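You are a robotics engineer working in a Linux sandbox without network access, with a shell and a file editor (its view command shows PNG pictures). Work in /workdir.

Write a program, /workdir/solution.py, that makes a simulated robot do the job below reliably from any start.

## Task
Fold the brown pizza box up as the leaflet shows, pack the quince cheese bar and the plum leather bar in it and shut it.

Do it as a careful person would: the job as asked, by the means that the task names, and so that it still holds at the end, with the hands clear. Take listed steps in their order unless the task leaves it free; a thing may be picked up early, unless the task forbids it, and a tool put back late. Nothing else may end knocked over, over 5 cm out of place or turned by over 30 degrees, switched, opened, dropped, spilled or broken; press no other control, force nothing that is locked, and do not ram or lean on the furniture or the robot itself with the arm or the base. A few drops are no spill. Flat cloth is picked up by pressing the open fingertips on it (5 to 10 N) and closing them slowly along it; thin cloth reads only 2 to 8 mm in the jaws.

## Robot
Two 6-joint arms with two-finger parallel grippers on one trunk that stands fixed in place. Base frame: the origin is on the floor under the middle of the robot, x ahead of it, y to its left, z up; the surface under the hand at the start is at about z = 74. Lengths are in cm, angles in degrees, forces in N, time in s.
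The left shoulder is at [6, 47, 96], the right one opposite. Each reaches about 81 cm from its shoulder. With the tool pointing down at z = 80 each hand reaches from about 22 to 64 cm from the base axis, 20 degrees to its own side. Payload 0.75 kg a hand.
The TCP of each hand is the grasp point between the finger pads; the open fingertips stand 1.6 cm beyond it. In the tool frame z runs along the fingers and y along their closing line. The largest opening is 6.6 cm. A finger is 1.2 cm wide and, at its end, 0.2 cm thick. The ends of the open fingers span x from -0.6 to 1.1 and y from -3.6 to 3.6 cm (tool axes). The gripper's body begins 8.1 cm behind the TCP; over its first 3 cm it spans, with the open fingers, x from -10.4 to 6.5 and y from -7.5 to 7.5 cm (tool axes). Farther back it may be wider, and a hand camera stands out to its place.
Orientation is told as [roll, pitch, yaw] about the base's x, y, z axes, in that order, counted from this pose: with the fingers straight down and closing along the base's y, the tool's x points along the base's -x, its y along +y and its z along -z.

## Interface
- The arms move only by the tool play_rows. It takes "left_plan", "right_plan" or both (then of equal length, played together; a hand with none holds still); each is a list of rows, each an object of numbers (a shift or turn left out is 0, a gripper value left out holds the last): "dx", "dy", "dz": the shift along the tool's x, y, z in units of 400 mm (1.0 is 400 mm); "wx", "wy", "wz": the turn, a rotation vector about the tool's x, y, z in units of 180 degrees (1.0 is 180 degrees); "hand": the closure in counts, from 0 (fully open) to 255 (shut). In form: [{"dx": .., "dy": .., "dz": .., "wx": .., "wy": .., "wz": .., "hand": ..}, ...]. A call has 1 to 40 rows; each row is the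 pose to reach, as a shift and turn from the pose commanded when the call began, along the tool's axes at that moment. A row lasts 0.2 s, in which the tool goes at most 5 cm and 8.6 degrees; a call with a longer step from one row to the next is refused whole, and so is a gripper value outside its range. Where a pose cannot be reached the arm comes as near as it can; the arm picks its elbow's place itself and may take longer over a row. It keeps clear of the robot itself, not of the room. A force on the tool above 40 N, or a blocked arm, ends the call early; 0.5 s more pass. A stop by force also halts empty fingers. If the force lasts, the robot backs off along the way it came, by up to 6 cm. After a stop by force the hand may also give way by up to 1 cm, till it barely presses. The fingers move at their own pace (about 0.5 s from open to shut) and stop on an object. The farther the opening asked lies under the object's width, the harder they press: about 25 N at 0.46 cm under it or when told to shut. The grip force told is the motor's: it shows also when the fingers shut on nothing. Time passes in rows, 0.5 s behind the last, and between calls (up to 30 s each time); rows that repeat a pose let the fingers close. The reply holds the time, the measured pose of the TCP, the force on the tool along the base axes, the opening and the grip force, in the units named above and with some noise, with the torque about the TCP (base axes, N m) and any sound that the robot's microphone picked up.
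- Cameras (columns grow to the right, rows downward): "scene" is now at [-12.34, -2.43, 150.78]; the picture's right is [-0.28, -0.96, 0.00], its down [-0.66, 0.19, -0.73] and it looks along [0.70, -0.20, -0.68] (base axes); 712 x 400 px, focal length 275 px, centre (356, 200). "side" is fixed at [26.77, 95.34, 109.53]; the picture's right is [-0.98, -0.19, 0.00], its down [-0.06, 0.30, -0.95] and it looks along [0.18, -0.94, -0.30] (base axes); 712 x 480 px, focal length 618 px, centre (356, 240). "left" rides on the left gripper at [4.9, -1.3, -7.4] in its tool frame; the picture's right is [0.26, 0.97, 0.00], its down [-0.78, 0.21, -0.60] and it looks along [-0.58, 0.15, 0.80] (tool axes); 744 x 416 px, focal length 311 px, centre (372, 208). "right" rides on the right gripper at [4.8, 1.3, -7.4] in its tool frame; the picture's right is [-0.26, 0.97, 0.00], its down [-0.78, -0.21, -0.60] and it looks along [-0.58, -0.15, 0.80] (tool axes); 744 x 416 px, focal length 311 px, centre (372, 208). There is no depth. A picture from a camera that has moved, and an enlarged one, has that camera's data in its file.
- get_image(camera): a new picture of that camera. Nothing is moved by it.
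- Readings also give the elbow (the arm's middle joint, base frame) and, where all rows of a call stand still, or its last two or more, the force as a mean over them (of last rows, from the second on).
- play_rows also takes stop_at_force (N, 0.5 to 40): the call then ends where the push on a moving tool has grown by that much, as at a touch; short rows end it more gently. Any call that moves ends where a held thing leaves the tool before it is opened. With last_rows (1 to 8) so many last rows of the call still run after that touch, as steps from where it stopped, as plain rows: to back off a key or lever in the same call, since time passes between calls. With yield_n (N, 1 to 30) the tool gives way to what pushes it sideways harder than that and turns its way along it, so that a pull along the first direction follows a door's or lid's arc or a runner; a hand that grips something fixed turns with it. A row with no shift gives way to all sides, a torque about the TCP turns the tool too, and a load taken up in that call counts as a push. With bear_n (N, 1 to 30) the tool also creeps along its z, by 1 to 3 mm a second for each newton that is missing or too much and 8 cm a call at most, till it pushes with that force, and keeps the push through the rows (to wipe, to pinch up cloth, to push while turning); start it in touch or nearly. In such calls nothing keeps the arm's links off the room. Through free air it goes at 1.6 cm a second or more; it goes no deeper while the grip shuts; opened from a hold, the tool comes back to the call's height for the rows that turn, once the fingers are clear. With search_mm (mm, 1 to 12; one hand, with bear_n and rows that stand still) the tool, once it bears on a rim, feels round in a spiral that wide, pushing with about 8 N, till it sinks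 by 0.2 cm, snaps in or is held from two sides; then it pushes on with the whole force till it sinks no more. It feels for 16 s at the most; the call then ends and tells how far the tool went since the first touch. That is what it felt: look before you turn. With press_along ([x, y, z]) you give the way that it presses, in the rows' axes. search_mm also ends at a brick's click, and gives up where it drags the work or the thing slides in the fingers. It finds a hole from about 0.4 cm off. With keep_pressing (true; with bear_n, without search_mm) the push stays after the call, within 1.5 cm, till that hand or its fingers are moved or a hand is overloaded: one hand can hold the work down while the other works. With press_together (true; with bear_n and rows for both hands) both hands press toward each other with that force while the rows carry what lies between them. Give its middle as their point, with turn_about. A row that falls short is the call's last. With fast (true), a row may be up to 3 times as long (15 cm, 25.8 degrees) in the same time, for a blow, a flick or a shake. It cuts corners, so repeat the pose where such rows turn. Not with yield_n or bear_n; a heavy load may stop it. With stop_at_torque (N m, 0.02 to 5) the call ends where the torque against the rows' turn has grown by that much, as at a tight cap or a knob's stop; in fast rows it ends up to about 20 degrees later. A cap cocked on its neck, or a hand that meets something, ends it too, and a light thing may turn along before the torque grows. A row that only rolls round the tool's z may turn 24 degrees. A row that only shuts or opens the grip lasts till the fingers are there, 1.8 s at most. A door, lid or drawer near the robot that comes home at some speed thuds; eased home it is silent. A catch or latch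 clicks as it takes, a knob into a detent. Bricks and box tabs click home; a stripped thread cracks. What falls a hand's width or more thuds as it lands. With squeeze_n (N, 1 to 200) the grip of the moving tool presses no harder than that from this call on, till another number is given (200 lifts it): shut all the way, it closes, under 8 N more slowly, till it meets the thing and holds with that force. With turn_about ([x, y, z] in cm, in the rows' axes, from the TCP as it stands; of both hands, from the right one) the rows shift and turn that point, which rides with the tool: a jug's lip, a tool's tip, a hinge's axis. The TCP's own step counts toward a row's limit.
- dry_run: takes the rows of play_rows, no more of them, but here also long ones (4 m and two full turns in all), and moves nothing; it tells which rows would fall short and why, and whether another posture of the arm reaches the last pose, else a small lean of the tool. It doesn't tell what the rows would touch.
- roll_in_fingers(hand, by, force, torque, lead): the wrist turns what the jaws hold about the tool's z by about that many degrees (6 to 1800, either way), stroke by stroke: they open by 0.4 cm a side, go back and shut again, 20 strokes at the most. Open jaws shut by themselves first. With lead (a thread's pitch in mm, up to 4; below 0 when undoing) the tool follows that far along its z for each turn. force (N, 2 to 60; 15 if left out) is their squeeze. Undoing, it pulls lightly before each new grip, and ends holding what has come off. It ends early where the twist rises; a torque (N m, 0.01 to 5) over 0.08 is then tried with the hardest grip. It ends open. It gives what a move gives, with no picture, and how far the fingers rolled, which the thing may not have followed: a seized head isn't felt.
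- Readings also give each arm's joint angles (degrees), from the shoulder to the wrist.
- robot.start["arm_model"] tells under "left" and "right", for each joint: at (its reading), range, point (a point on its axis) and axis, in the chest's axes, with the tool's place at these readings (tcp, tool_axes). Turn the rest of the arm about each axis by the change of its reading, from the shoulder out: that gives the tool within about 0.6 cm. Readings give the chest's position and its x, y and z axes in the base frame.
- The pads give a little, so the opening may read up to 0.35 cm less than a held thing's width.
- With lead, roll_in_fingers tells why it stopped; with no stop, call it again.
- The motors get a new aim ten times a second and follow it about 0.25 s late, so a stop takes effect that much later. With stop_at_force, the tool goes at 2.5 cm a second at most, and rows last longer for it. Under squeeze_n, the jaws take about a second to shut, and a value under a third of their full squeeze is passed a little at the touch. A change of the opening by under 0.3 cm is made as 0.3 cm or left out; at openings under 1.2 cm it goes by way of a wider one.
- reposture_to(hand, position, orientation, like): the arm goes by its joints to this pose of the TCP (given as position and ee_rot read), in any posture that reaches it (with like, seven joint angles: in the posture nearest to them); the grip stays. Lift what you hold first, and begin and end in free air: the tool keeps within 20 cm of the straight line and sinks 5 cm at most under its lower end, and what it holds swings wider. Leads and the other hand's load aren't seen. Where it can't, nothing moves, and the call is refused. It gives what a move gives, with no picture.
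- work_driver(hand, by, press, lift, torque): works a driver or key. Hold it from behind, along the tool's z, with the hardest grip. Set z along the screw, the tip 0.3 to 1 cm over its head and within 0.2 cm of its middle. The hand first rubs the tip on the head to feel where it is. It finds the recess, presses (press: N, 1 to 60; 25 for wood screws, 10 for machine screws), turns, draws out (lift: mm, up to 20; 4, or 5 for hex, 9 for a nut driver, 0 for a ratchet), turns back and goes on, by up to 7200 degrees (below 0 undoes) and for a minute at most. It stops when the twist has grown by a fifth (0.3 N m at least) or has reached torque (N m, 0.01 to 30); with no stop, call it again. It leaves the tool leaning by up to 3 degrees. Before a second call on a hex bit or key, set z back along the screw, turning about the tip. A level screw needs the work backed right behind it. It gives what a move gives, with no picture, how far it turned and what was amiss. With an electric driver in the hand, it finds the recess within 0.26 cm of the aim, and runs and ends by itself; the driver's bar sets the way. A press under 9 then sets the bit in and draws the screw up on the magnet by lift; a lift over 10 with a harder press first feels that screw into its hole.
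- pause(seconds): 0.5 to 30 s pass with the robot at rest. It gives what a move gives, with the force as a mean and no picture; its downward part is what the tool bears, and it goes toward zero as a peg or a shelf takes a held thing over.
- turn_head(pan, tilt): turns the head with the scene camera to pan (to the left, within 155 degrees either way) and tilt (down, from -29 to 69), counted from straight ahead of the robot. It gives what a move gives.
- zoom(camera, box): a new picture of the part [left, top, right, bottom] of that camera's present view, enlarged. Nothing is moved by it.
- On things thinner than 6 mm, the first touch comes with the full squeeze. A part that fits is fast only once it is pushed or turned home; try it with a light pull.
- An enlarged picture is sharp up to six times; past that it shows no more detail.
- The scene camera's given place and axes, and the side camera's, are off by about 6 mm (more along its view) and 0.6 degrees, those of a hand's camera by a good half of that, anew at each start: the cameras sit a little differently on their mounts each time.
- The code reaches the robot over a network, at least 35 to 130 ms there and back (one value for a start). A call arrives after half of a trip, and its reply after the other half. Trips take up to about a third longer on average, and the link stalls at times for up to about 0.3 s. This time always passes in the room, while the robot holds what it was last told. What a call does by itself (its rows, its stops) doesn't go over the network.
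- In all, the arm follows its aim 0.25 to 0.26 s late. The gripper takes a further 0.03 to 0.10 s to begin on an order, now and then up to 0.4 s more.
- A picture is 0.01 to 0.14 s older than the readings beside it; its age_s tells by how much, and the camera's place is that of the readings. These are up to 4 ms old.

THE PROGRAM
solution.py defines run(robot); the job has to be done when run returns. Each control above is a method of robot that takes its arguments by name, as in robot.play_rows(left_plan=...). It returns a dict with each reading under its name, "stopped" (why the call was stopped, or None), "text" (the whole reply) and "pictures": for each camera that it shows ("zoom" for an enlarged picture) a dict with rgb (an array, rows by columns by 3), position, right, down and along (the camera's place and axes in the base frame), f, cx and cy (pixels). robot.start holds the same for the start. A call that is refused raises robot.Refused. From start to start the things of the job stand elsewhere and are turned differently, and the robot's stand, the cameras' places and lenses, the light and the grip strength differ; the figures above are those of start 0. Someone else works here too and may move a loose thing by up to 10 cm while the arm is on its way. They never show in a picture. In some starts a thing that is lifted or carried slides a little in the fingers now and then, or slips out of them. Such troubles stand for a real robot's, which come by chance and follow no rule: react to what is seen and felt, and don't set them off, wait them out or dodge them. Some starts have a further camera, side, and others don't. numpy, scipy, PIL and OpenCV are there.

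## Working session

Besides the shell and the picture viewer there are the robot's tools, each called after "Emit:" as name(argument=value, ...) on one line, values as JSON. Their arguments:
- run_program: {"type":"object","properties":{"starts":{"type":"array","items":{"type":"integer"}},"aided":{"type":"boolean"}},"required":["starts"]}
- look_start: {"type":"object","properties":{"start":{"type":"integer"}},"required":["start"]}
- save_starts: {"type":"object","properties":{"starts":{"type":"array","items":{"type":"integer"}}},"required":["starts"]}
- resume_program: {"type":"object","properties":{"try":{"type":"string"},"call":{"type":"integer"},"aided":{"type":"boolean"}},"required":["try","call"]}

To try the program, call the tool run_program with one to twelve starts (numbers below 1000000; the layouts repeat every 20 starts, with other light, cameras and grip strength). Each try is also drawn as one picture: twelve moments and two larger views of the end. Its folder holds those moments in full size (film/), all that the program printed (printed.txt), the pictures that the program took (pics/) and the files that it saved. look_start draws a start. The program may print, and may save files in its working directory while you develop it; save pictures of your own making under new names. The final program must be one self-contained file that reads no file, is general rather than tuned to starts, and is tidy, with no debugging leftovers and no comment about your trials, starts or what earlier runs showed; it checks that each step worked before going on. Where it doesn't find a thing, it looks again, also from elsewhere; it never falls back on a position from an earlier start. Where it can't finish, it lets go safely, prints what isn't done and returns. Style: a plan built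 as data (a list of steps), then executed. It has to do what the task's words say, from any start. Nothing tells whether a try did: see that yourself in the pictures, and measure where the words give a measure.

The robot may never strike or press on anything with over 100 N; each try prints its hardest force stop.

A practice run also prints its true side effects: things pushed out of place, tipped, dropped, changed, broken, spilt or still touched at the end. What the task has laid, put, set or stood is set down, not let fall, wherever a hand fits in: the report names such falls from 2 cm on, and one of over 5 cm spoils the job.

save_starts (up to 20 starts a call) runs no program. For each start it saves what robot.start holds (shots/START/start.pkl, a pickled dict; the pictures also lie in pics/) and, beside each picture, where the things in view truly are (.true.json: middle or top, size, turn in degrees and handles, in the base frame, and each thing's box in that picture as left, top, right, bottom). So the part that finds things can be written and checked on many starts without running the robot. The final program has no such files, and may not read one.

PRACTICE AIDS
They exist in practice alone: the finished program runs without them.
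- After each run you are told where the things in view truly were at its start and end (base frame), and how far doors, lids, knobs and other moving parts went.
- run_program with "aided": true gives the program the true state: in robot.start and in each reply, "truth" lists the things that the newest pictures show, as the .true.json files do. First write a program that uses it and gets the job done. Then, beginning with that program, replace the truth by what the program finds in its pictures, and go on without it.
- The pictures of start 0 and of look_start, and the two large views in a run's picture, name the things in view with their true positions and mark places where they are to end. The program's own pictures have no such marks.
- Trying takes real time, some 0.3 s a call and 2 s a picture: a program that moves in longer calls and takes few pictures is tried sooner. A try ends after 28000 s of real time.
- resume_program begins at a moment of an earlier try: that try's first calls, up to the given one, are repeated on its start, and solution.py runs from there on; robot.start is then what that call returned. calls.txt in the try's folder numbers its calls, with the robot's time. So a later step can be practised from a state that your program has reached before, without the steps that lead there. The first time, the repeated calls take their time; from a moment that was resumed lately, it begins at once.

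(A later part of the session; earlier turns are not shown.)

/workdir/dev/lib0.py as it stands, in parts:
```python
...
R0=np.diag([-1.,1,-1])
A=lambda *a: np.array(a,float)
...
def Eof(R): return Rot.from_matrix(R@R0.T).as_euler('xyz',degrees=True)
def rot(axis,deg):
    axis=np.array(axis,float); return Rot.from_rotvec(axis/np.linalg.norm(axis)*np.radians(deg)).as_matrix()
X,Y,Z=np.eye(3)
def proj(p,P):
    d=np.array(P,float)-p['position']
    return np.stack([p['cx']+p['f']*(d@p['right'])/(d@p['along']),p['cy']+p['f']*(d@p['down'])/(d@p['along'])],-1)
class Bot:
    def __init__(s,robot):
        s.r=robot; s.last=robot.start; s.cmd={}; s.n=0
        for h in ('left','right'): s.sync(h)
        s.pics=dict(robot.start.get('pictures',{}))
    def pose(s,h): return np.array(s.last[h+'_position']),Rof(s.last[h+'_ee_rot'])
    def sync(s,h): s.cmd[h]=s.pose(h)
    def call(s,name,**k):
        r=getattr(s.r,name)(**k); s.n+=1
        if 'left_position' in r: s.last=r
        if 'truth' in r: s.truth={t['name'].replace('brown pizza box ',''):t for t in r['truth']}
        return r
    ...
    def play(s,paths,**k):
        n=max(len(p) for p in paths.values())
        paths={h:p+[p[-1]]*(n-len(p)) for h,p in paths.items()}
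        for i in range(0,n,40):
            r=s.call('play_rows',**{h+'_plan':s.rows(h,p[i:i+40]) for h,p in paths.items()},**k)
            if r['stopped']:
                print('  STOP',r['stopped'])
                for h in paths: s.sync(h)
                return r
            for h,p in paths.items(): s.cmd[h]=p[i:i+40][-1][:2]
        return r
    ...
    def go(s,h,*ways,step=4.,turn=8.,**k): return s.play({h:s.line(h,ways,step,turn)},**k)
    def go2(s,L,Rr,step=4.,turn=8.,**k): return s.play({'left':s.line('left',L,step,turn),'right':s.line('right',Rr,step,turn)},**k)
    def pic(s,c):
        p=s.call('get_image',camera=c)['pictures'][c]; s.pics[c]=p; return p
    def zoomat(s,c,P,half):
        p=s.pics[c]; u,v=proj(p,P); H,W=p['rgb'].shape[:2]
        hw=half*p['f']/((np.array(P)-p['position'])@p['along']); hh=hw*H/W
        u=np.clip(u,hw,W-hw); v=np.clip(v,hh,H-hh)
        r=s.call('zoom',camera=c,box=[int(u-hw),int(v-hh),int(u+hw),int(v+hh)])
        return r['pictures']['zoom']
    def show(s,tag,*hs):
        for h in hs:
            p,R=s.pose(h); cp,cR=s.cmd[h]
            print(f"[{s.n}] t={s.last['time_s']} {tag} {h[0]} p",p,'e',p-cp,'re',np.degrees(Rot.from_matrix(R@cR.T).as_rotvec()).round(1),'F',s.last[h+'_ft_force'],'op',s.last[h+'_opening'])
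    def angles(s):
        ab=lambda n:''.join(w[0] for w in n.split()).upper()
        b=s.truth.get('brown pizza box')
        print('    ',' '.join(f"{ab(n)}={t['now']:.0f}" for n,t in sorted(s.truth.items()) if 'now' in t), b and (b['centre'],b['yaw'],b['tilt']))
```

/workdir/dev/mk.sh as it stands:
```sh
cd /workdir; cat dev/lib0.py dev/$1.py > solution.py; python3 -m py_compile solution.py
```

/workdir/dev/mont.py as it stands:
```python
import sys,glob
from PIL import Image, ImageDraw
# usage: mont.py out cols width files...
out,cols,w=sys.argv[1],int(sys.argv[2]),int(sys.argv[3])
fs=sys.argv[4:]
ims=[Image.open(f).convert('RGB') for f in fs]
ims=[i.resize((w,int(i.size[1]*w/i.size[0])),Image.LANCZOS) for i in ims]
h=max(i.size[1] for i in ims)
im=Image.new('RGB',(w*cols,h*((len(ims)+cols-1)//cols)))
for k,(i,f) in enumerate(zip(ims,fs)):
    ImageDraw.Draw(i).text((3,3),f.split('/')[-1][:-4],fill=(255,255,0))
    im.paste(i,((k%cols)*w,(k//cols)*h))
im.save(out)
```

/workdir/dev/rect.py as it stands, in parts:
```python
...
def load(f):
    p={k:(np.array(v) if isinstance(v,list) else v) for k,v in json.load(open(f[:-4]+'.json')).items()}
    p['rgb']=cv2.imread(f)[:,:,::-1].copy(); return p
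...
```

View /workdir/tmp/a.png

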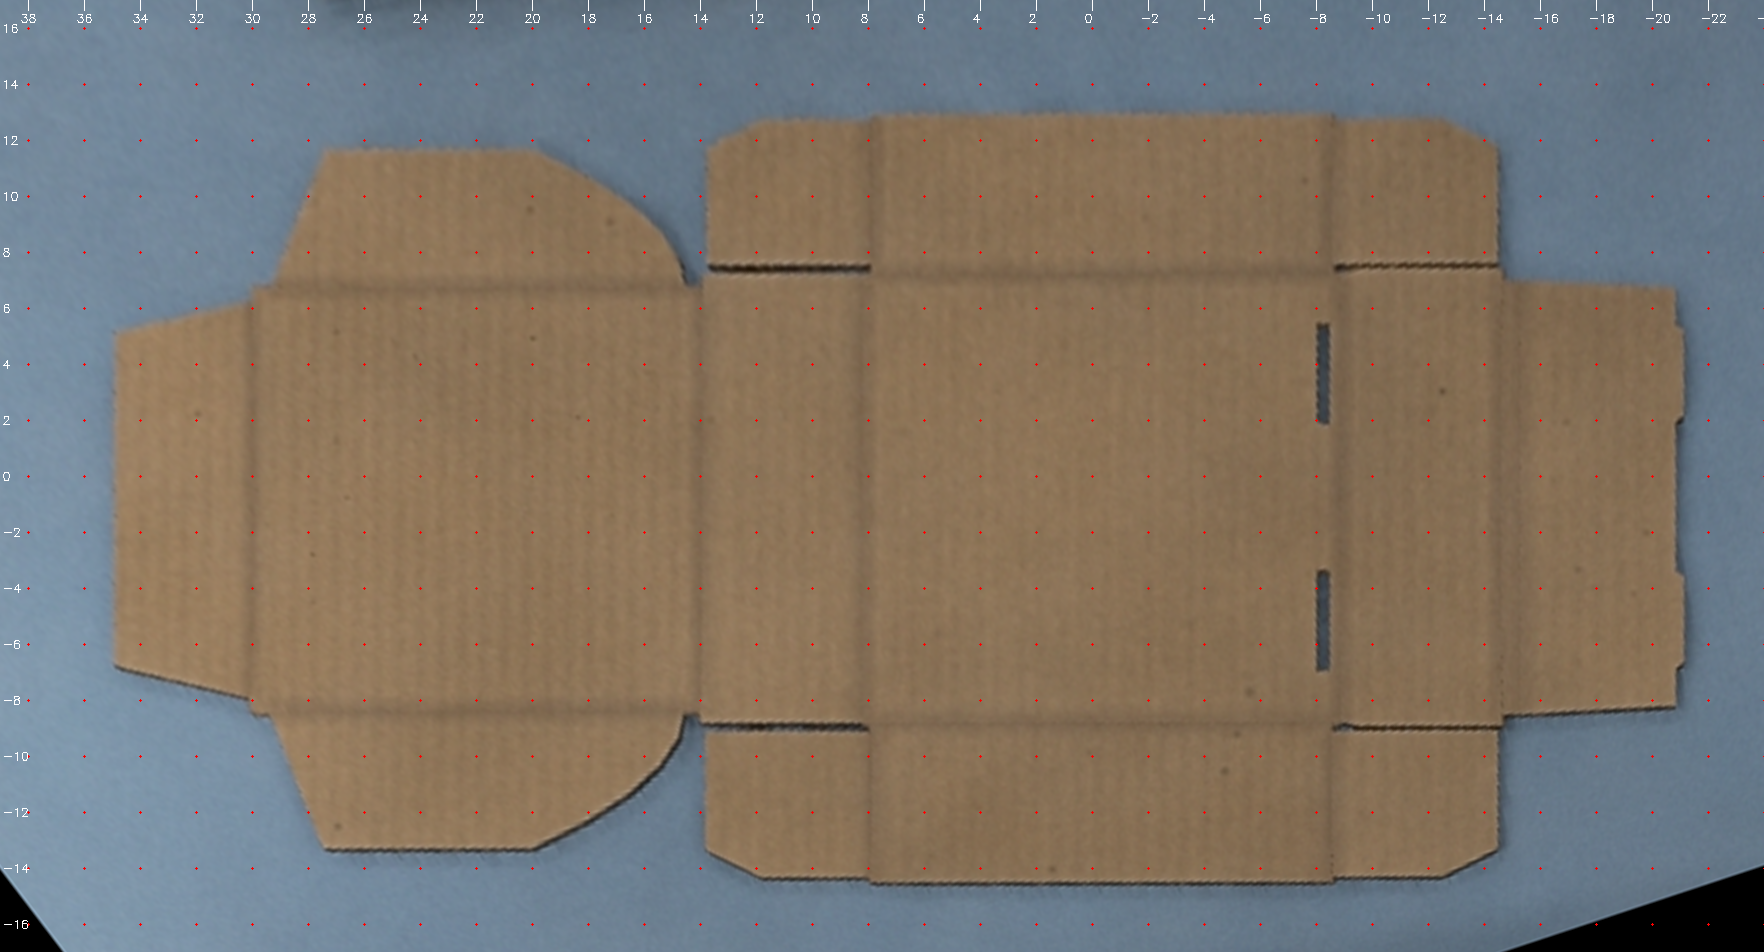

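```bash
cd /workdir
cat >> dev/lib0.py <<'E'
def tool(zdir,ydir):
    z=np.array(zdir,float); z/=np.linalg.norm(z); y=np.array(ydir,float); y-=z*(y@z); y/=np.linalg.norm(y)
    return np.stack([np.cross(y,z),y,z],1)
def lean(az,tilt,roll=0):
    "fingers lean by tilt toward azimuth az; roll 0: housing on the upper side"
    return rot(Z,az)@rot(Y,-tilt)@rot(Z,roll)@R0
def boxframe(b):
    t=b.truth['brown pizza box']; return A(*t['centre'][:2],74.),rot(Z,t['yaw']),t['yaw']
def tip(P,R,y=0.,x=.4): return np.array(P)-R@A(x,y,1.6)
E
cat > dev/e2.py <<'E'
def run(robot):
    b=Bot(robot); b.call('pause',seconds=.5)
    c,B,yaw=boxframe(b); W=lambda u,v,z=0: c+B@A(u,v,z)
    RL=lean(-50,30); RR=lean(yaw+90,45,90)
    print(Eof(RL),Eof(RR))
    r=b.go2([(tip(W(0,6,15),RL),RL,255)],[(tip(W(0,-23,15),RR),RR,255)]); print(r['text'][:200]); b.show('a','left','right')
    b.go2([(tip(W(0,6,2),RL),RL,255)],[(tip(W(0,-23,2),RR),RR,255)]); b.show('a','left','right')
    for z in (1.5,1.2,.9,.6,.3,0,-.3,-.6,-.9):
        b.go2([(tip(W(0,6,z),RL),RL)],[(tip(W(0,-23,max(z,-.3)),RR),RR)]); b.show(f'z{z}','left','right')
    b.pic('side'); b.zoomat('side',W(0,-21,0),10); b.pic('scene'); b.zoomat('scene',W(0,-21,0),10)
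    for v,z in ((-22,-.3),(-21,-.3),(-20.5,-.3),(-20,-.3),(-20,0),(-20,.5),(-20,1),(-19.8,2),(-19.5,3),(-18,3),(-16,3),(-14,3.5),(-12,4),(-10,4.5),(-9,4.5),(-14,4.5),(-22,4.5)):
        b.go('right',(tip(W(0,v,z),RR),RR),step=1); b.show(f'v{v} z{z}','right'); b.angles()
    b.zoomat('scene',W(0,-10,0),20); b.angles()
E
sh dev/mk.sh e2
```

```text
(no output)
```

Emit:
run_program(starts=[7], aided=true)

```text
start 7: the program ran to its end; ended at 32 s after 34 calls; force stops 0; side effects: none; picture: runs/004_start7/film.png
truly, at the start (base frame, cm): brown pizza box middle [40.4, -0.6, 74.1], turned -13.0 degrees; quince cheese bar middle [22.9, -22.2, 74.8], turned 150.0 degrees; brown pizza box inside top [40.5, -0.4, 74.3], turned -13.0 degrees; plum leather bar middle [46.5, -25.1, 74.8], turned -68.0 degrees; brown pizza box inner wall middle [36.5, -18.2, 74.1], turned to -0.0 degrees (shut 90.0, open 0.0); brown pizza box left side middle [29.6, 1.8, 74.1], turned to -0.0 degrees (shut 90.0, open 0.0); brown pizza box left back ear middle [32.1, 12.8, 74.1], turned to 0.0 degrees (shut 90.0, open 0.0); brown pizza box wall top middle [37.2, -15.0, 74.1], turned to -0.0 degrees (shut 90.0, open 0.0); brown pizza box back wall middle [43.0, 10.7, 74.1], turned to -0.0 degrees (shut 90.0, open 0.0); brown pizza box front wall middle [37.9, -11.9, 74.1], turned to -0.0 degrees (shut 90.0, open 0.0); brown pizza box right front ear middle [48.7, -14.0, 74.1], turned to -0.0 degrees (shut 90.0, open 0.0); brown pizza box left front ear middle [27.2, -9.1, 74.1], turned to -0.0 degrees (shut 90.0, open 0.0); brown pizza box right side middle [51.2, -3.0, 74.1], turned to -0.0 degrees (shut 90.0, open 0.0); brown pizza box left lid wing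 middle [35.8, 24.0, 74.1], turned to 0.0 degrees (shut 90.0, open 0.0); brown pizza box right back ear middle [53.7, 7.9, 74.1], turned to 0.0 degrees (shut 90.0, open 0.0); brown pizza box lid middle [45.4, 21.5, 74.1], turned to 0.0 degrees (shut 90.0, open 0.0)
truly, at the end (base frame, cm): brown pizza box middle [40.4, -0.6, 74.1], turned -13.0 degrees; quince cheese bar middle [22.9, -22.2, 74.8], turned 150.0 degrees; brown pizza box inside top [40.5, -0.4, 74.3], turned -13.0 degrees; plum leather bar middle [46.5, -25.1, 74.8], turned -68.0 degrees; brown pizza box back wall middle [43.0, 10.7, 74.1], turned to -0.0 degrees (shut 90.0, open 0.0); brown pizza box left back ear middle [32.1, 12.8, 74.1], turned to 0.0 degrees (shut 90.0, open 0.0); brown pizza box left side middle [29.6, 1.8, 74.1], turned to -0.0 degrees (shut 90.0, open 0.0); brown pizza box right back ear middle [53.7, 7.9, 74.1], turned to 0.0 degrees (shut 90.0, open 0.0); brown pizza box right side middle [51.2, -3.0, 74.1], turned to -0.0 degrees (shut 90.0, open 0.0); brown pizza box lid middle [45.4, 21.5, 74.1], turned to 0.0 degrees (shut 90.0, open 0.0); brown pizza box front wall middle [37.9, -11.9, 74.1], turned to -0.0 degrees (shut 90.0, open 0.0); brown pizza box inner wall middle [36.5, -18.2, 74.1], turned to -0.0 degrees (shut 90.0, open 0.0); brown pizza box wall top middle [37.2, -15.0, 74.1], turned to -0.0 degrees (shut 90.0, open 0.0); brown pizza box left lid wing middle [35.8, 24.0, 74.1], turned to 0.0 degrees (shut 90.0, open 0.0); brown pizza box right lid wing middle [55.2, 19.6, 74.1], turned to 0.0 degrees (shut 90.0, open 0.0); brown pizza box left front ear middle [27.2, -9.1, 74.1], turned to -0.0 degrees (shut 90.0, open 0.0)
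truly, parts that move: brown pizza box inner wall turns from 90 (shut) to 0 (open) degrees: -0 at the start, -0 to -0 on the way, -0 at the end; brown pizza box left side turns from 90 (shut) to 0 (open) degrees: -0 at the start, -0 to -0 on the way, -0 at the end; brown pizza box left back ear turns from 90 (shut) to 0 (open) degrees: 0 at the start, 0 to 0 on the way, 0 at the end; brown pizza box wall top turns from 90 (shut) to 0 (open) degrees: -0 at the start, -0 to -0 on the way, -0 at the end; brown pizza box back wall turns from 90 (shut) to 0 (open) degrees: -0 at the start, -0 to -0 on the way, -0 at the end; brown pizza box front wall turns from 90 (shut) to 0 (open) degrees: -0 at the start, -0 to -0 on the way, -0 at the end; brown pizza box right front ear turns from 90 (shut) to 0 (open) degrees: -0 at the start, -0 to -0 on the way, -0 at the end; brown pizza box left front ear turns from 90 (shut) to 0 (open) degrees: -0 at the start, -0 to -0 on the way, -0 at the end
-7.5] op 0.0
     BW=-0 FW=-0 IW=-0 LBE=0 LLW=0 LS=-0 L=0 RBE=0 RFE=-0 RLW=0 RS=-0 WT=-0 ([40.4, -0.6, 74.1], -13.0, 0)
[24] t=20.3 v-19.8 z2 r p [ 36.84 -21.94  91.15] e [ 1.54 -1.04 14.02] re [ -1.2   9.6 -20.7] F [0.7, 1.0, -8.1] op 0.0
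     BW=-0 FW=-0 IW=-0 LBE=0 LLW=0 LS=-0 L=0 RBE=0 RFE=-0 RLW=0 RS=-0 WT=-0 ([40.4, -0.6, 74.1], -13.0, 0)
[25] t=21.3 v-19.5 z3 r p [ 37.15 -21.79  92.06] e [ 1.78 -1.18 13.93] re [ -1.3   9.7 -20.7] F [0.5, 3.4, -7.9] op 0.0
     BW=-0 FW=-0 IW=-0 LBE=0 LLW=0 LS=-0 L=0 RBE=0 RFE=-0 RLW=0 RS=-0 WT=-0 ([40.4, -0.6, 74.1], -13.0, 0)
[26] t=22.2 v-18 z3 r p [ 37.92 -20.61  92.83] e [ 2.21 -1.46 14.7 ] re [ -0.5   9.1 -20.6] F [-7.2, -5.0, 1.5] op 0.0
     BW=-0 FW=-0 IW=-0 LBE=0 LLW=0 LS=-0 L=0 RBE=0 RFE=-0 RLW=0 RS=-0 WT=-0 ([40.4, -0.6, 74.1], -13.0, 0)
[27] t=23.4 v-16 z3 r p [ 38.98 -18.93  92.72] e [ 2.82 -1.73 14.59] re [ -0.6   9.  -20.6] F [-7.4, -6.2, 2.0] op 0.0
     BW=-0 FW=-0 IW=-0 LBE=0 LLW=0 LS=-0 L=0 RBE=0 RFE=-0 RLW=0 RS=-0 WT=-0 ([40.4, -0.6, 74.1], -13.0, 0)
[28] t=24.5 v-14 z3.5 r p [ 40.31 -17.31  93.05] e [ 3.7  -2.06 14.42] re [ -0.6   8.9 -20.8] F [-8.7, -4.3, 0.6] op 0.0
     BW=-0 FW=-0 IW=-0 LBE=0 LLW=0 LS=-0 L=0 RBE=0 RFE=-0 RLW=0 RS=-0 WT=-0 ([40.4, -0.6, 74.1], -13.0, 0)
[29] t=25.7 v-12 z4 r p [ 41.47 -15.67  93.42] e [ 4.41 -2.37 14.29] re [ -0.5   8.8 -20.8] F [-8.7, -5.0, -0.1] op 0.0
     BW=-0 FW=-0 IW=-0 LBE=0 LLW=0 LS=-0 L=0 RBE=0 RFE=-0 RLW=0 RS=-0 WT=-0 ([40.4, -0.6, 74.1], -13.0, 0)
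[30] t=26.8 v-10 z4.5 r p [ 42.76 -14.    93.76] e [ 5.25 -2.64 14.13] re [ -0.6   8.8 -20.9] F [-8.6, -5.9, -0.8] op 0.0
     BW=-0 FW=-0 IW=-0 LBE=0 LLW=0 LS=-0 L=0 RBE=0 RFE=-0 RLW=0 RS=-0 WT=-0 ([40.4, -0.6, 74.1], -13.0, 0)
[31] t=27.8 v-9 z4.5 r p [ 43.37 -13.18  93.7 ] e [ 5.64 -2.8  14.07] re [ -0.7   8.7 -20.8] F [-9.5, -5.7, -1.0] op 0.0
     BW=-0 FW=-0 IW=-0 LBE=0 LLW=0 LS=-0 L=0 RBE=0 RFE=-0 RLW=0 RS=-0 WT=-0 ([40.4, -0.6, 74.1], -13.0, 0)
[32] t=29.3 v-14 z4.5 r p [ 40.73 -16.93  93.46] e [ 4.12 -1.68 13.83] re [ -1.1   9.3 -20.6] F [10.2, 7.1, -3.0] op 0.0
     BW=-0 FW=-0 IW=-0 LBE=0 LLW=0 LS=-0 L=0 RBE=0 RFE=-0 RLW=0 RS=-0 WT=-0 ([40.4, -0.6, 74.1], -13.0, 0)
[33] t=31.7 v-22 z4.5 r p [ 36.3  -23.58  94.31] e [ 1.49 -0.53 14.68] re [ -0.8   9.  -20.7] F [9.1, 5.4, -3.1] op 0.0
     BW=-0 FW=-0 IW=-0 LBE=0 LFE=-0 LLW=0 LS=-0 L=0 RBE=0 RLW=0 RS=-0 WT=-0 ([40.4, -0.6, 74.1], -13.0, 0)
     BW=-0 FW=-0 IW=-0 LBE=0 LFE=-0 LLW=0 LS=-0 L=0 RBE=0 RLW=0 RS=-0 WT=-0 ([40.4, -0.6, 74.1], -13.0, 0)
```

```bash
cd /workdir; d=$(ls -d runs/* | tail -1); cat $d/printed.txt
```

```text
[ -0. -30. -50.] [-45.  -0. 167.]
time_s: 5.6
left_position: [41.54, 5.54, 90.35]
left_ee_rot: [-0.1, -29.7, -49.9]
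left_ft_force: [5.0, -6.4, -0.7]
left_wrist_torque: [0.14, -0.03, -0.05]
left_opening: 0.0
left_finger_force: 24.9
lef
[2] t=5.6 a l p [41.54  5.54 90.35] e [ 0.08 -0.05 -0.24] re [0.2 0.3 0.1] F [5.0, -6.4, -0.7] op 0.0
[2] t=5.6 a r p [ 35.2  -24.64  91.74] e [ 0.62 -0.62  1.61] re [  0.8   8.1 -20.7] F [-4.6, -0.4, 1.5] op 0.0
[3] t=6.4 a l p [41.61  5.45 88.23] e [ 0.15 -0.14 10.64] re [-0.6 -0.4 -0.1] F [2.0, -2.1, 4.7] op 0.0
[3] t=6.4 a r p [ 35.19 -24.57  91.6 ] e [ 0.61 -0.55 14.47] re [  1.    8.7 -21. ] F [-0.9, -0.8, 5.1] op 0.0
[4] t=7.1 z1.5 l p [41.59  5.47 87.7 ] e [ 0.13 -0.12 10.61] re [-0.6 -0.4  0. ] F [1.8, -1.7, 5.6] op 0.0
[4] t=7.1 z1.5 r p [ 35.13 -24.51  91.15] e [ 0.55 -0.49 14.52] re [  0.4   8.6 -20.9] F [-1.7, -1.8, 2.9] op 0.0
[5] t=8.0 z1.2 l p [41.61  5.45 87.22] e [ 0.15 -0.14 10.43] re [-0.5 -0.3  0. ] F [1.0, -2.0, 4.4] op 0.0
[5] t=8.0 z1.2 r p [ 35.11 -24.51  91.12] e [ 0.53 -0.49 14.79] re [  0.2   8.6 -20.7] F [-2.2, -1.9, 2.1] op 0.0
[6] t=8.8 z0.9 l p [41.61  5.45 86.89] e [ 0.15 -0.14 10.4 ] re [-0.5 -0.3  0. ] F [0.2, -1.9, 5.2] op 0.0
[6] t=8.8 z0.9 r p [ 35.16 -24.49  91.12] e [ 0.58 -0.47 15.09] re [  0.5   8.8 -21.2] F [1.5, -0.9, 6.2] op 0.0
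[7] t=9.6 z0.6 l p [41.61  5.47 86.72] e [ 0.15 -0.12 10.53] re [-0.6 -0.4  0. ] F [1.8, -0.9, 5.3] op 0.0
[7] t=9.6 z0.6 r p [ 35.18 -24.44  90.93] e [ 0.6  -0.42 15.2 ] re [  0.6   9.2 -21.8] F [1.2, -0.9, 6.3] op 0.0
[8] t=10.4 z0.3 l p [41.63  5.44 86.38] e [ 0.17 -0.15 10.49] re [-0.6 -0.4  0. ] F [2.1, -2.5, 4.6] op 0.0
[8] t=10.4 z0.3 r p [ 35.17 -24.45  90.92] e [ 0.59 -0.43 15.49] re [  0.6   9.2 -21.8] F [-1.2, -0.8, 4.2] op 0.0
[9] t=11.1 z0 l p [41.67  5.4  86.1 ] e [ 0.21 -0.19 10.51] re [-0.6 -0.4  0. ] F [1.0, -1.9, 5.2] op 0.0
[9] t=11.1 z0 r p [ 35.03 -24.43  90.63] e [ 0.45 -0.41 15.5 ] re [ -0.3   8.9 -21.1] F [-2.9, -2.6, 2.9] op 0.0
[10] t=11.9 z-0.3 l p [41.67  5.41 85.81] e [ 0.21 -0.18 10.52] re [-0.6 -0.4  0. ] F [1.4, -2.7, 5.3] op 0.0
[10] t=11.9 z-0.3 r p [ 35.11 -24.39  90.46] e [ 0.53 -0.37 15.63] re [ -0.    9.3 -21.8] F [0.2, -0.4, 6.6] op 0.0
[11] t=12.9 z-0.6 l p [41.63  5.44 85.46] e [ 0.17 -0.15 10.47] re [-0.5 -0.3 -0.1] F [2.3, -0.5, 5.4] op 0.0
[11] t=12.9 z-0.6 r p [ 35.09 -24.4   90.43] e [ 0.51 -0.38 15.6 ] re [ -0.    9.3 -21.8] F [0.8, -0.4, 4.4] op 0.0
[12] t=13.7 z-0.9 l p [41.65  5.42 85.17] e [ 0.19 -0.17 10.48] re [-0.6 -0.4 -0.1] F [2.1, -2.1, 5.5] op 0.0
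[12] t=13.7 z-0.9 r p [ 35.07 -24.43  90.39] e [ 0.49 -0.41 15.56] re [ -0.2   9.2 -21.6] F [0.4, 0.1, 2.9] op 0.0
[17] t=14.7 v-22 z-0.3 r p [ 35.2  -23.69  89.99] e [ 0.39 -0.64 15.16] re [ -0.7   9.2 -20.9] F [-6.4, -5.4, 2.9] op 0.0
     BW=-0 FW=-0 IW=-0 LBE=0 LLW=0 LS=-0 L=0 RBE=0 RFE=-0 RLW=0 RS=-0 WT=-0 ([40.4, -0.6, 74.1], -13.0, 0)
[18] t=15.6 v-21 z-0.3 r p [ 35.71 -22.93  89.8 ] e [ 0.68 -0.86 14.97] re [ -0.9   8.9 -20.5] F [-7.2, -4.5, 2.3] op 0.0
     BW=-0 FW=-0 IW=-0 LBE=0 LFE=-0 LLW=0 LS=-0 L=0 RBE=0 RFE=-0 RS=-0 WT=-0 ([40.4, -0.6, 74.1], -13.0, 0)
[19] t=16.4 v-20.5 z-0.3 r p [ 36.07 -22.54  89.76] e [ 0.93 -0.95 14.93] re [ -0.6   9.  -20.9] F [-7.2, -5.4, 2.5] op 0.0
     BW=-0 FW=-0 IW=-0 LBE=0 LFE=-0 LLW=0 LS=-0 L=0 RBE=0 RFE=-0 RS=-0 WT=-0 ([40.4, -0.6, 74.1], -13.0, 0)
[20] t=17.1 v-20 z-0.3 r p [ 36.26 -22.07  89.68] e [ 1.   -0.97 14.85] re [ -0.7   8.8 -20.6] F [-7.4, -5.3, 1.2] op 0.0
     BW=-0 FW=-0 IW=-0 LBE=0 LFE=-0 LLW=0 LS=-0 L=0 RBE=0 RFE=-0 RS=-0 WT=-0 ([40.4, -0.6, 74.1], -13.0, 0)
[21] t=17.9 v-20 z0 r p [ 36.35 -22.12  89.72] e [ 1.09 -1.02 14.59] re [ -0.8   9.1 -20.9] F [-4.6, -1.5, -2.2] op 0.0
     BW=-0 FW=-0 IW=-0 LBE=0 LFE=-0 LLW=0 LS=-0 L=0 RBE=0 RFE=-0 RS=-0 WT=-0 ([40.4, -0.6, 74.1], -13.0, 0)
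[22] t=18.6 v-20 z0.5 r p [ 36.35 -22.11  89.81] e [ 1.09 -1.01 14.18] re [ -1.2   9.5 -20.9] F [-0.6, 1.5, -7.2] op 0.0
     BW=-0 FW=-0 IW=-0 LBE=0 LFE=-0 LLW=0 LS=-0 L=0 RBE=0 RFE=-0 RS=-0 WT=-0 ([40.4, -0.6, 74.1], -13.0, 0)
[23] t=19.4 v-20 z1 r p [ 36.4  -22.11  90.19] e [ 1.14 -1.01 14.06] re [ -1.3   9.6 -20.6] F [0.0, 2.2, -7.5] op 0.0
     BW=-0 FW=-0 IW=-0 LBE=0 LLW=0 LS=-0 L=0 RBE=0 RFE=-0 RLW=0 RS=-0 WT=-0 ([40.4, -0.6, 74.1], -13.0, 0)
[24] t=20.3 v-19.8 z2 r p [ 36.84 -21.94  91.15] e [ 1.54 -1.04 14.02] re [ -1.2   9.6 -20.7] F [0.7, 1.0, -8.1] op 0.0
     BW=-0 FW=-0 IW=-0 LBE=0 LLW=0 LS=-0 L=0 RBE=0 RFE=-0 RLW=0 RS=-0 WT=-0 ([40.4, -0.6, 74.1], -13.0, 0)
[25] t=21.3 v-19.5 z3 r p [ 37.15 -21.79  92.06] e [ 1.78 -1.18 13.93] re [ -1.3   9.7 -20.7] F [0.5, 3.4, -7.9] op 0.0
     BW=-0 FW=-0 IW=-0 LBE=0 LLW=0 LS=-0 L=0 RBE=0 RFE=-0 RLW=0 RS=-0 WT=-0 ([40.4, -0.6, 74.1], -13.0, 0)
[26] t=22.2 v-18 z3 r p [ 37.92 -20.61  92.83] e [ 2.21 -1.46 14.7 ] re [ -0.5   9.1 -20.6] F [-7.2, -5.0, 1.5] op 0.0
     BW=-0 FW=-0 IW=-0 LBE=0 LLW=0 LS=-0 L=0 RBE=0 RFE=-0 RLW=0 RS=-0 WT=-0 ([40.4, -0.6, 74.1], -13.0, 0)
[27] t=23.4 v-16 z3 r p [ 38.98 -18.93  92.72] e [ 2.82 -1.73 14.59] re [ -0.6   9.  -20.6] F [-7.4, -6.2, 2.0] op 0.0
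     BW=-0 FW=-0 IW=-0 LBE=0 LLW=0 LS=-0 L=0 RBE=0 RFE=-0 RLW=0 RS=-0 WT=-0 ([40.4, -0.6, 74.1], -13.0, 0)
[28] t=24.5 v-14 z3.5 r p [ 40.31 -17.31  93.05] e [ 3.7  -2.06 14.42] re [ -0.6   8.9 -20.8] F [-8.7, -4.3, 0.6] op 0.0
     BW=-0 FW=-0 IW=-0 LBE=0 LLW=0 LS=-0 L=0 RBE=0 RFE=-0 RLW=0 RS=-0 WT=-0 ([40.4, -0.6, 74.1], -13.0, 0)
[29] t=25.7 v-12 z4 r p [ 41.47 -15.67  93.42] e [ 4.41 -2.37 14.29] re [ -0.5   8.8 -20.8] F [-8.7, -5.0, -0.1] op 0.0
     BW=-0 FW=-0 IW=-0 LBE=0 LLW=0 LS=-0 L=0 RBE=0 RFE=-0 RLW=0 RS=-0 WT=-0 ([40.4, -0.6, 74.1], -13.0, 0)
[30] t=26.8 v-10 z4.5 r p [ 42.76 -14.    93.76] e [ 5.25 -2.64 14.13] re [ -0.6   8.8 -20.9] F [-8.6, -5.9, -0.8] op 0.0
     BW=-0 FW=-0 IW=-0 LBE=0 LLW=0 LS=-0 L=0 RBE=0 RFE=-0 RLW=0 RS=-0 WT=-0 ([40.4, -0.6, 74.1], -13.0, 0)
[31] t=27.8 v-9 z4.5 r p [ 43.37 -13.18  93.7 ] e [ 5.64 -2.8  14.07] re [ -0.7   8.7 -20.8] F [-9.5, -5.7, -1.0] op 0.0
     BW=-0 FW=-0 IW=-0 LBE=0 LLW=0 LS=-0 L=0 RBE=0 RFE=-0 RLW=0 RS=-0 WT=-0 ([40.4, -0.6, 74.1], -13.0, 0)
[32] t=29.3 v-14 z4.5 r p [ 40.73 -16.93  93.46] e [ 4.12 -1.68 13.83] re [ -1.1   9.3 -20.6] F [10.2, 7.1, -3.0] op 0.0
     BW=-0 FW=-0 IW=-0 LBE=0 LLW=0 LS=-0 L=0 RBE=0 RFE=-0 RLW=0 RS=-0 WT=-0 ([40.4, -0.6, 74.1], -13.0, 0)
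[33] t=31.7 v-22 z4.5 r p [ 36.3  -23.58  94.31] e [ 1.49 -0.53 14.68] re [ -0.8   9.  -20.7] F [9.1, 5.4, -3.1] op 0.0
     BW=-0 FW=-0 IW=-0 LBE=0 LFE=-0 LLW=0 LS=-0 L=0 RBE=0 RLW=0 RS=-0 WT=-0 ([40.4, -0.6, 74.1], -13.0, 0)
     BW=-0 FW=-0 IW=-0 LBE=0 LFE=-0 LLW=0 LS=-0 L=0 RBE=0 RLW=0 RS=-0 WT=-0 ([40.4, -0.6, 74.1], -13.0, 0)
```

```bash
cd /workdir; cat > dev/kin.py <<'E'
SIDE={'left':-1.,'right':1.}
LO=A(-175,-104,2,-175,-105,-175); HI=A(175,70,178,175,126,175)
L1=np.hypot(30,6); OFF=np.degrees(np.arctan2(6,30)); L2=30.; L3=20.
MT=np.array([[0,0,1.],[0,1,0],[-1,0,0]])
def shoulder(h): return A(6,-47*SIDE[h],96)
def fk(h,q,full=False):
    s=SIDE[h]; R=rot(Z,s*q[0]); e=shoulder(h)+R@rot(Y,q[1]+OFF)@Z*L1
    R=R@rot(Y,q[1]+q[2]-90); w=e+R@X*L2
    R=R@rot(X,s*q[3])@rot(Y,q[4])@rot(X,s*q[5])
    out=w+R@X*L3,R@MT
    return out+(e,w) if full else out
def ik(h,p,R,near=None):
    s=SIDE[h]; d=p-R[:,2]*L3-shoulder(h); D=np.linalg.norm(d)
    if D>L1+L2-.05: return None
    az=np.degrees(np.arctan2(d[1],d[0])); el=np.degrees(np.arctan2(d[2],np.hypot(d[0],d[1])))
    a=np.degrees(np.arccos((L1*L1+D*D-L2*L2)/(2*L1*D))); c=np.degrees(np.arccos((L2*L2+D*D-L1*L1)/(2*L2*D)))
    q1=90-el-a-OFF; pitch=c-el
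    M=(rot(Z,az)@rot(Y,pitch)).T@R@MT.T
    r,b,t=Rot.from_matrix(M).as_euler('XYX',degrees=True)
    wrap=lambda x:(x+180)%360-180
    c=[A(s*az,q1,pitch+90-q1,s*r,b,s*t),A(s*az,q1,pitch+90-q1,wrap(s*r+180),-b,wrap(s*t+180))]
    if near is None: return c[0]
    return min(c,key=lambda q:np.abs(q-near).sum())
def margin(q): return -99 if q is None else min((q-LO).min(),(HI-q).min())
E
python3 - <<'E'
import re
s=open('/workdir/dev/lib0.py').read()
s=s.replace("class Bot:",open('/workdir/dev/kin.py').read()+"class Bot:")
s=s.replace("""            if r['stopped']:
                print('  STOP',r['stopped'])""","""            extra=[l for l in r['text'].split('\\n') if not l.startswith(('time_s','left_','right_','chest','head','left joints','right joints'))]
            if extra: print('  TEXT',extra)
            if r['stopped'] or any('short' in l for l in extra):
                print('  STOP',r['stopped'])""")
s=s.replace("    def pic(s,c):","""    def q(s,h): return np.delete(s.last[h+'_joint angles'],2)
    def jline(s,h,ways,step=4.,turn=8.):
        q0=ik(h,*s.cmd[h],s.q(h)); out=[]
        for p,R,g in ways:
            q1=ik(h,np.array(p,float),R); assert margin(q1)>0,(h,p,q1)
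            n=int(max(1,np.abs(q1-q0).max()/turn))
            while True:
                P=[fk(h,q0+(q1-q0)*i/n) for i in range(n+1)]
                if all(np.linalg.norm(a[0]-c[0])<step and np.degrees(Rot.from_matrix(a[1].T@c[1]).magnitude())<turn for a,c in zip(P,P[1:])): break
                n+=1
            out+=[(p,R,g) for p,R in P[1:]]; q0=q1
        return out
    def jgo(s,**ways): return s.play({h:s.jline(h,w) for h,w in ways.items()})
    def pic(s,c):""")
open('/workdir/dev/lib0.py','w').write(s)
exec(s)
import pickle
for i in (0,5,6):
  d=pickle.load(open(f'/workdir/shots/{i}/start.pkl','rb'))
  for h in SIDE:
    q=np.delete(d[h+'_joint angles'],2); p,R=fk(h,q); print(p,d[h+'_position'],Eof(R),d[h+'_ee_rot'],ik(h,p,R)-q)
print(ik('right',A(35,-24,90),lean(77,45,90)),ik('right',A(35,-24,75),lean(77,45,-90)))
for e,h in (((38,0,100),'right'),): print(ik(h,A(*e),rot(Y,35)@R0))
E
```

```text
[ 28.28   5.62 107.23] [28.34, 5.63, 107.27] [ 0.88  0.48 -0.4 ] [0.9, 0.4, -0.3] [ 0. -0.  0. -0. -0.  0.]
[ 30.87 -17.2  107.55] [30.86, -17.24, 107.56] [-0.47  0.53  0.31] [-0.5, 0.5, 0.2] [ 0. -0.  0. -0. -0.  0.]
[ 32.52  13.72 102.26] [32.49, 13.74, 102.27] [ 0.72  0.7  -0.19] [0.7, 0.6, -0.2] [ 0. -0.  0.  0.  0.  0.]
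[ 42.09 -24.58  98.87] [42.06, -24.6, 98.91] [-0.56  0.71  0.21] [-0.5, 0.7, 0.2] [-0. -0.  0.  0. -0. -0.]
[ 26.64  11.39 106.82] [26.63, 11.43, 106.87] [ 0.86  0.5  -0.1 ] [0.8, 0.4, -0.1] [ 0. -0.  0. -0.  0.  0.]
[ 31.88 -72.43 103.23] [31.85, -72.39, 103.25] [ 1.19  1.22 -0.19] [1.1, 1.2, -0.2] [ 0. -0.  0.  0.  0.  0.]
[ 19.65   1.36 134.99  70.4   39.2  156.86] [ 19.65  31.59 135.72 110.02  39.32 -73.03]
None
```

```bash
cd /workdir; python3 - <<'E'
s=open('dev/e2.py').read()
s=s.replace("lean(yaw+90,45,90)","lean(yaw+90,45,-90)").replace("r=b.go2([(tip(W(0,6,15),RL),RL,255)],[(tip(W(0,-23,15),RR),RR,255)]); print(r['text'][:200]);","b.jgo(left=[(tip(W(0,6,15),RL),RL,255)],right=[(tip(W(0,-23,15),RR),RR,255)]);")
s=s.replace("b.pic('side'); b.zoomat","b.zoomat").replace("b.pic('scene'); b.zoomat","b.zoomat")
s+="    print('.'*3000)\n"
open('dev/e2.py','w').write(s)
s=open('dev/lib0.py').read()
s=s.replace("""print(f"[{s.n}] t={s.last['time_s']} {tag} {h[0]} p",p,'e',p-cp,'re',np.degrees(Rot.from_matrix(R@cR.T).as_rotvec()).round(1),'F',s.last[h+'_ft_force'],'op',s.last[h+'_opening'])""",
"""print(f"[{s.n}] {tag} {h[0]} e {F2(p-cp)} re {F1(np.degrees(Rot.from_matrix(R@cR.T).as_rotvec()))} F {F0(s.last[h+'_ft_force'])}",end=end)""").replace("def show(s,tag,*hs):","def show(s,tag,*hs,end='\\n'):")
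s=s.replace("""print('    ',' '.join(f"{ab(n)}={t['now']:.0f}" for n,t in sorted(s.truth.items()) if 'now' in t), b and (b['centre'],b['yaw'],b['tilt']))""",
"""print(' |',' '.join(f"{ab(n)}={t['now']:.0f}" for n,t in sorted(s.truth.items()) if abs(t.get('now',0))>.6), b and F1(b['centre'])+f" {b['yaw']:.0f} {b['tilt']}")""")
s=s.replace("X,Y,Z=np.eye(3)","""X,Y,Z=np.eye(3)
F0=lambda a:','.join(f'{x:.0f}' for x in a)
F1=lambda a:','.join(f'{x:.1f}' for x in a)
F2=lambda a:','.join(f'{x:.2f}' for x in a)""")
open('dev/lib0.py','w').write(s)
s=open('dev/e2.py').read().replace("b.show(f'v{v} z{z}','right')","b.show(f'v{v} z{z}','right',end='')").replace("    print('.'*3000)\n","")
open('dev/e2.py','w').write(s)
E
sh dev/mk.sh e2
```

```text
(no output)
```

Emit:
run_program(starts=[7], aided=true)

```text
start 7: the program ran to its end; ended at 30 s after 32 calls; force stops 0; side effects: sweets box is still touched; picture: runs/005_start7/film.png
truly, at the start (base frame, cm): brown pizza box middle [40.4, -0.6, 74.1], turned -13.0 degrees; quince cheese bar middle [22.9, -22.2, 74.8], turned 150.0 degrees; brown pizza box inside top [40.5, -0.4, 74.3], turned -13.0 degrees; plum leather bar middle [46.5, -25.1, 74.8], turned -68.0 degrees; brown pizza box inner wall middle [36.5, -18.2, 74.1], turned to -0.0 degrees (shut 90.0, open 0.0); brown pizza box left side middle [29.6, 1.8, 74.1], turned to -0.0 degrees (shut 90.0, open 0.0); brown pizza box left back ear middle [32.1, 12.8, 74.1], turned to 0.0 degrees (shut 90.0, open 0.0); brown pizza box wall top middle [37.2, -15.0, 74.1], turned to -0.0 degrees (shut 90.0, open 0.0); brown pizza box back wall middle [43.0, 10.7, 74.1], turned to -0.0 degrees (shut 90.0, open 0.0); brown pizza box front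 wall middle [37.9, -11.9, 74.1], turned to -0.0 degrees (shut 90.0, open 0.0); brown pizza box right front ear middle [48.7, -14.0, 74.1], turned to -0.0 degrees (shut 90.0, open 0.0); brown pizza box left front ear middle [27.2, -9.1, 74.1], turned to -0.0 degrees (shut 90.0, open 0.0); brown pizza box right side middle [51.2, -3.0, 74.1], turned to -0.0 degrees (shut 90.0, open 0.0); brown pizza box left lid wing middle [35.8, 24.0, 74.1], turned to 0.0 degrees (shut 90.0, open 0.0); brown pizza box right back ear middle [53.7, 7.9, 74.1], turned to 0.0 degrees (shut 90.0, open 0.0); brown pizza box lid middle [45.4, 21.5, 74.1], turned to 0.0 degrees (shut 90.0, open 0.0)
truly, at the end (base frame, cm): brown pizza box middle [40.7, -0.9, 74.1], turned -13.0 degrees; quince cheese bar middle [22.9, -22.2, 74.8], turned 150.0 degrees; brown pizza box inside top [40.7, -0.8, 74.3], turned -13.0 degrees; plum leather bar middle [46.5, -25.1, 74.8], turned -68.0 degrees; brown pizza box back wall middle [43.2, 10.4, 74.1], turned to 0.0 degrees (shut 90.0, open 0.0); brown pizza box inner wall middle [36.7, -18.5, 74.2], turned to -0.0 degrees (shut 90.0, open 0.0); brown pizza box wall top middle [37.4, -15.4, 74.2], turned to 0.0 degrees (shut 90.0, open 0.0); brown pizza box left back ear middle [32.4, 12.5, 74.2], turned to 0.0 degrees (shut 90.0, open 0.0); brown pizza box left side middle [29.9, 1.5, 74.2], turned to 0.0 degrees (shut 90.0, open 0.0); brown pizza box front wall middle [38.1, -12.2, 74.2], turned to -0.0 degrees (shut 90.0, open 0.0); brown pizza box right back ear middle [54.0, 7.6, 74.2], turned to 0.0 degrees (shut 90.0, open 0.0); brown pizza box right side middle [51.5, -3.4, 74.2], turned to 0.0 degrees (shut 90.0, open 0.0); brown pizza box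 right front ear middle [49.0, -14.3, 74.2], turned to 0.0 degrees (shut 90.0, open 0.0); brown pizza box lid middle [45.7, 21.1, 74.1], turned to -0.0 degrees (shut 90.0, open 0.0); brown pizza box left front ear middle [27.4, -9.5, 74.2], turned to 0.0 degrees (shut 90.0, open 0.0); brown pizza box left lid wing middle [36.0, 23.7, 74.2], turned to 0.0 degrees (shut 90.0, open 0.0)
truly, parts that move: brown pizza box inner wall turns from 90 (shut) to 0 (open) degrees: -0 at the start, -0 to -0 on the way, -0 at the end; brown pizza box left side turns from 90 (shut) to 0 (open) degrees: -0 at the start, -0 to -0 on the way, 0 at the end; brown pizza box left back ear turns from 90 (shut) to 0 (open) degrees: 0 at the start, 0 to 0 on the way, 0 at the end; brown pizza box wall top turns from 90 (shut) to 0 (open) degrees: -0 at the start, -0 to -0 on the way, 0 at the end; brown pizza box back wall turns from 90 (shut) to 0 (open) degrees: -0 at the start, -0 to -0 on the way, 0 at the end; brown pizza box front wall turns from 90 (shut) to 0 (open) degrees: -0 at the start, -0 to -0 on the way, -0 at the end; brown pizza box right front ear turns from 90 (shut) to 0 (open) degrees: -0 at the start, -0 to -0 on the way, 0 at the end; brown pizza box left front ear turns from 90 (shut) to 0 (open) degrees: -0 at the start, -0 to -0 on the way, 0 at the end
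-0.1,0.2 F -6,-1,6
[4] z1.5 l e 0.16,-0.34,0.85 re -0.7,-0.3,-0.2 F 1,-3,4
[4] z1.5 r e -0.03,0.02,0.31 re -0.2,0.0,-0.2 F -6,-2,6
[5] z1.2 l e 0.08,-0.22,0.56 re -0.5,-0.1,-0.2 F -1,0,4
[5] z1.2 r e -0.00,0.02,0.30 re -0.2,0.0,-0.1 F -6,-2,6
[6] z0.9 l e 0.07,-0.23,0.60 re -0.4,0.0,-0.2 F -2,2,5
[6] z0.9 r e 0.01,0.02,0.32 re -0.2,0.0,-0.1 F -6,-2,6
[7] z0.6 l e 0.08,-0.18,0.60 re -0.4,0.0,-0.2 F -2,1,5
[7] z0.6 r e 0.05,0.04,0.37 re -0.1,0.0,-0.1 F -6,-2,7
[8] z0.3 l e 0.07,-0.18,0.49 re -0.4,0.0,-0.1 F -3,2,5
[8] z0.3 r e 0.06,0.06,0.36 re -0.1,-0.1,-0.2 F -5,-2,6
[9] z0 l e 0.08,-0.12,0.47 re -0.4,0.0,-0.1 F -1,4,4
[9] z0 r e 0.04,0.05,0.36 re -0.2,0.0,-0.1 F -6,-2,6
[10] z-0.3 l e 0.06,-0.13,0.61 re -0.4,-0.1,-0.1 F -3,4,8
[10] z-0.3 r e 0.07,0.05,0.35 re -0.2,0.0,-0.1 F -6,-2,6
[11] z-0.6 l e 0.17,-0.23,0.92 re -0.6,-0.3,-0.1 F -6,7,12
[11] z-0.6 r e 0.08,0.06,0.35 re -0.1,0.0,-0.1 F -6,-0,7
[12] z-0.9 l e 0.24,-0.29,1.19 re -1.0,-0.6,-0.1 F -7,7,13
[12] z-0.9 r e 0.10,0.06,0.35 re -0.1,-0.1,-0.1 F -5,-2,8
[15] v-22 z-0.3 r e 0.01,0.07,0.48 re 0.2,-0.1,0.1 F -6,-3,6 |  40.6,-0.8,74.1 -13 0
[16] v-21 z-0.3 r e 0.05,0.02,0.39 re 0.2,-0.2,0.1 F -6,-3,6 |  40.6,-0.8,74.1 -13 0
[17] v-20.5 z-0.3 r e 0.03,0.04,0.38 re 0.1,-0.1,0.0 F -6,-4,6 |  40.6,-0.8,74.1 -13 0
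[18] v-20 z-0.3 r e 0.09,0.05,0.36 re 0.1,-0.1,0.0 F -6,-4,5 |  40.6,-0.8,74.1 -13 0
[19] v-20 z0 r e 0.06,0.06,0.02 re 0.0,0.2,-0.2 F -2,-2,-1 |  40.6,-0.8,74.1 -13 0
[20] v-20 z0.5 r e -0.04,0.03,-0.39 re -0.2,0.7,-0.1 F 4,1,-11 |  40.6,-0.8,74.1 -13 0
[21] v-20 z1 r e 0.06,0.11,-0.32 re -0.1,0.5,0.0 F 6,2,-11 |  40.6,-0.9,74.1 -13 0
[22] v-19.8 z2 r e 0.18,0.07,-0.34 re -0.1,0.4,-0.1 F 6,2,-10 |  40.6,-0.9,74.1 -13 0
[23] v-19.5 z3 r e 0.19,0.01,-0.25 re -0.1,0.4,-0.2 F 7,3,-10 |  40.6,-0.9,74.1 -13 0
[24] v-18 z3 r e -0.11,-0.12,0.04 re -0.2,0.2,0.1 F -4,-3,1 |  40.7,-0.9,74.1 -13 0
[25] v-16 z3 r e -0.08,-0.04,0.34 re -0.0,-0.2,0.2 F -6,-4,5 |  40.7,-0.9,74.1 -13 0
[26] v-14 z3.5 r e 0.08,-0.13,0.35 re 0.0,0.0,-0.1 F -6,-5,5 |  40.7,-0.9,74.1 -13 0
[27] v-12 z4 r e 0.01,-0.14,0.31 re 0.0,0.0,-0.1 F -7,-6,4 |  40.7,-0.9,74.1 -13 0
[28] v-10 z4.5 r e 0.00,-0.12,0.26 re -0.1,0.0,-0.1 F -6,-6,4 |  40.7,-0.9,74.1 -13 0
[29] v-9 z4.5 r e 0.03,-0.15,0.31 re -0.1,0.0,-0.1 F -7,-6,5 |  40.7,-0.9,74.1 -13 0
[30] v-14 z4.5 r e 0.11,-0.02,-0.49 re -0.7,0.6,-0.2 F 8,5,-7 |  40.7,-0.9,74.1 -13 0
[31] v-22 z4.5 r e 0.09,0.15,-0.29 re -0.3,0.6,-0.3 F 8,4,-10 |  40.7,-0.9,74.1 -13 0
 |  40.7,-0.9,74.1 -13 0
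```

```bash
cd /workdir; d=$(ls -d runs/* | tail -1); head -8 $d/printed.txt; python3 dev/mont.py tmp/a.png 2 712 $d/pics/*zoom.png $d/film/08*
```

```text
[ -0. -30. -50.] [ 45.   0. -13.]
[2] a l e -0.08,-0.11,-0.80 re 0.6,0.8,-0.1 F 11,-14,-3
[2] a r e 0.01,0.16,-0.16 re -0.1,0.5,0.5 F 10,3,-5
[3] a l e 0.16,-0.35,0.89 re -0.6,-0.2,-0.2 F 2,-2,4
[3] a r e -0.11,0.02,0.35 re -0.2,-0.1,0.2 F -6,-1,6
[4] z1.5 l e 0.16,-0.34,0.85 re -0.7,-0.3,-0.2 F 1,-3,4
[4] z1.5 r e -0.03,0.02,0.31 re -0.2,0.0,-0.2 F -6,-2,6
[5] z1.2 l e 0.08,-0.22,0.56 re -0.5,-0.1,-0.2 F -1,0,4
```

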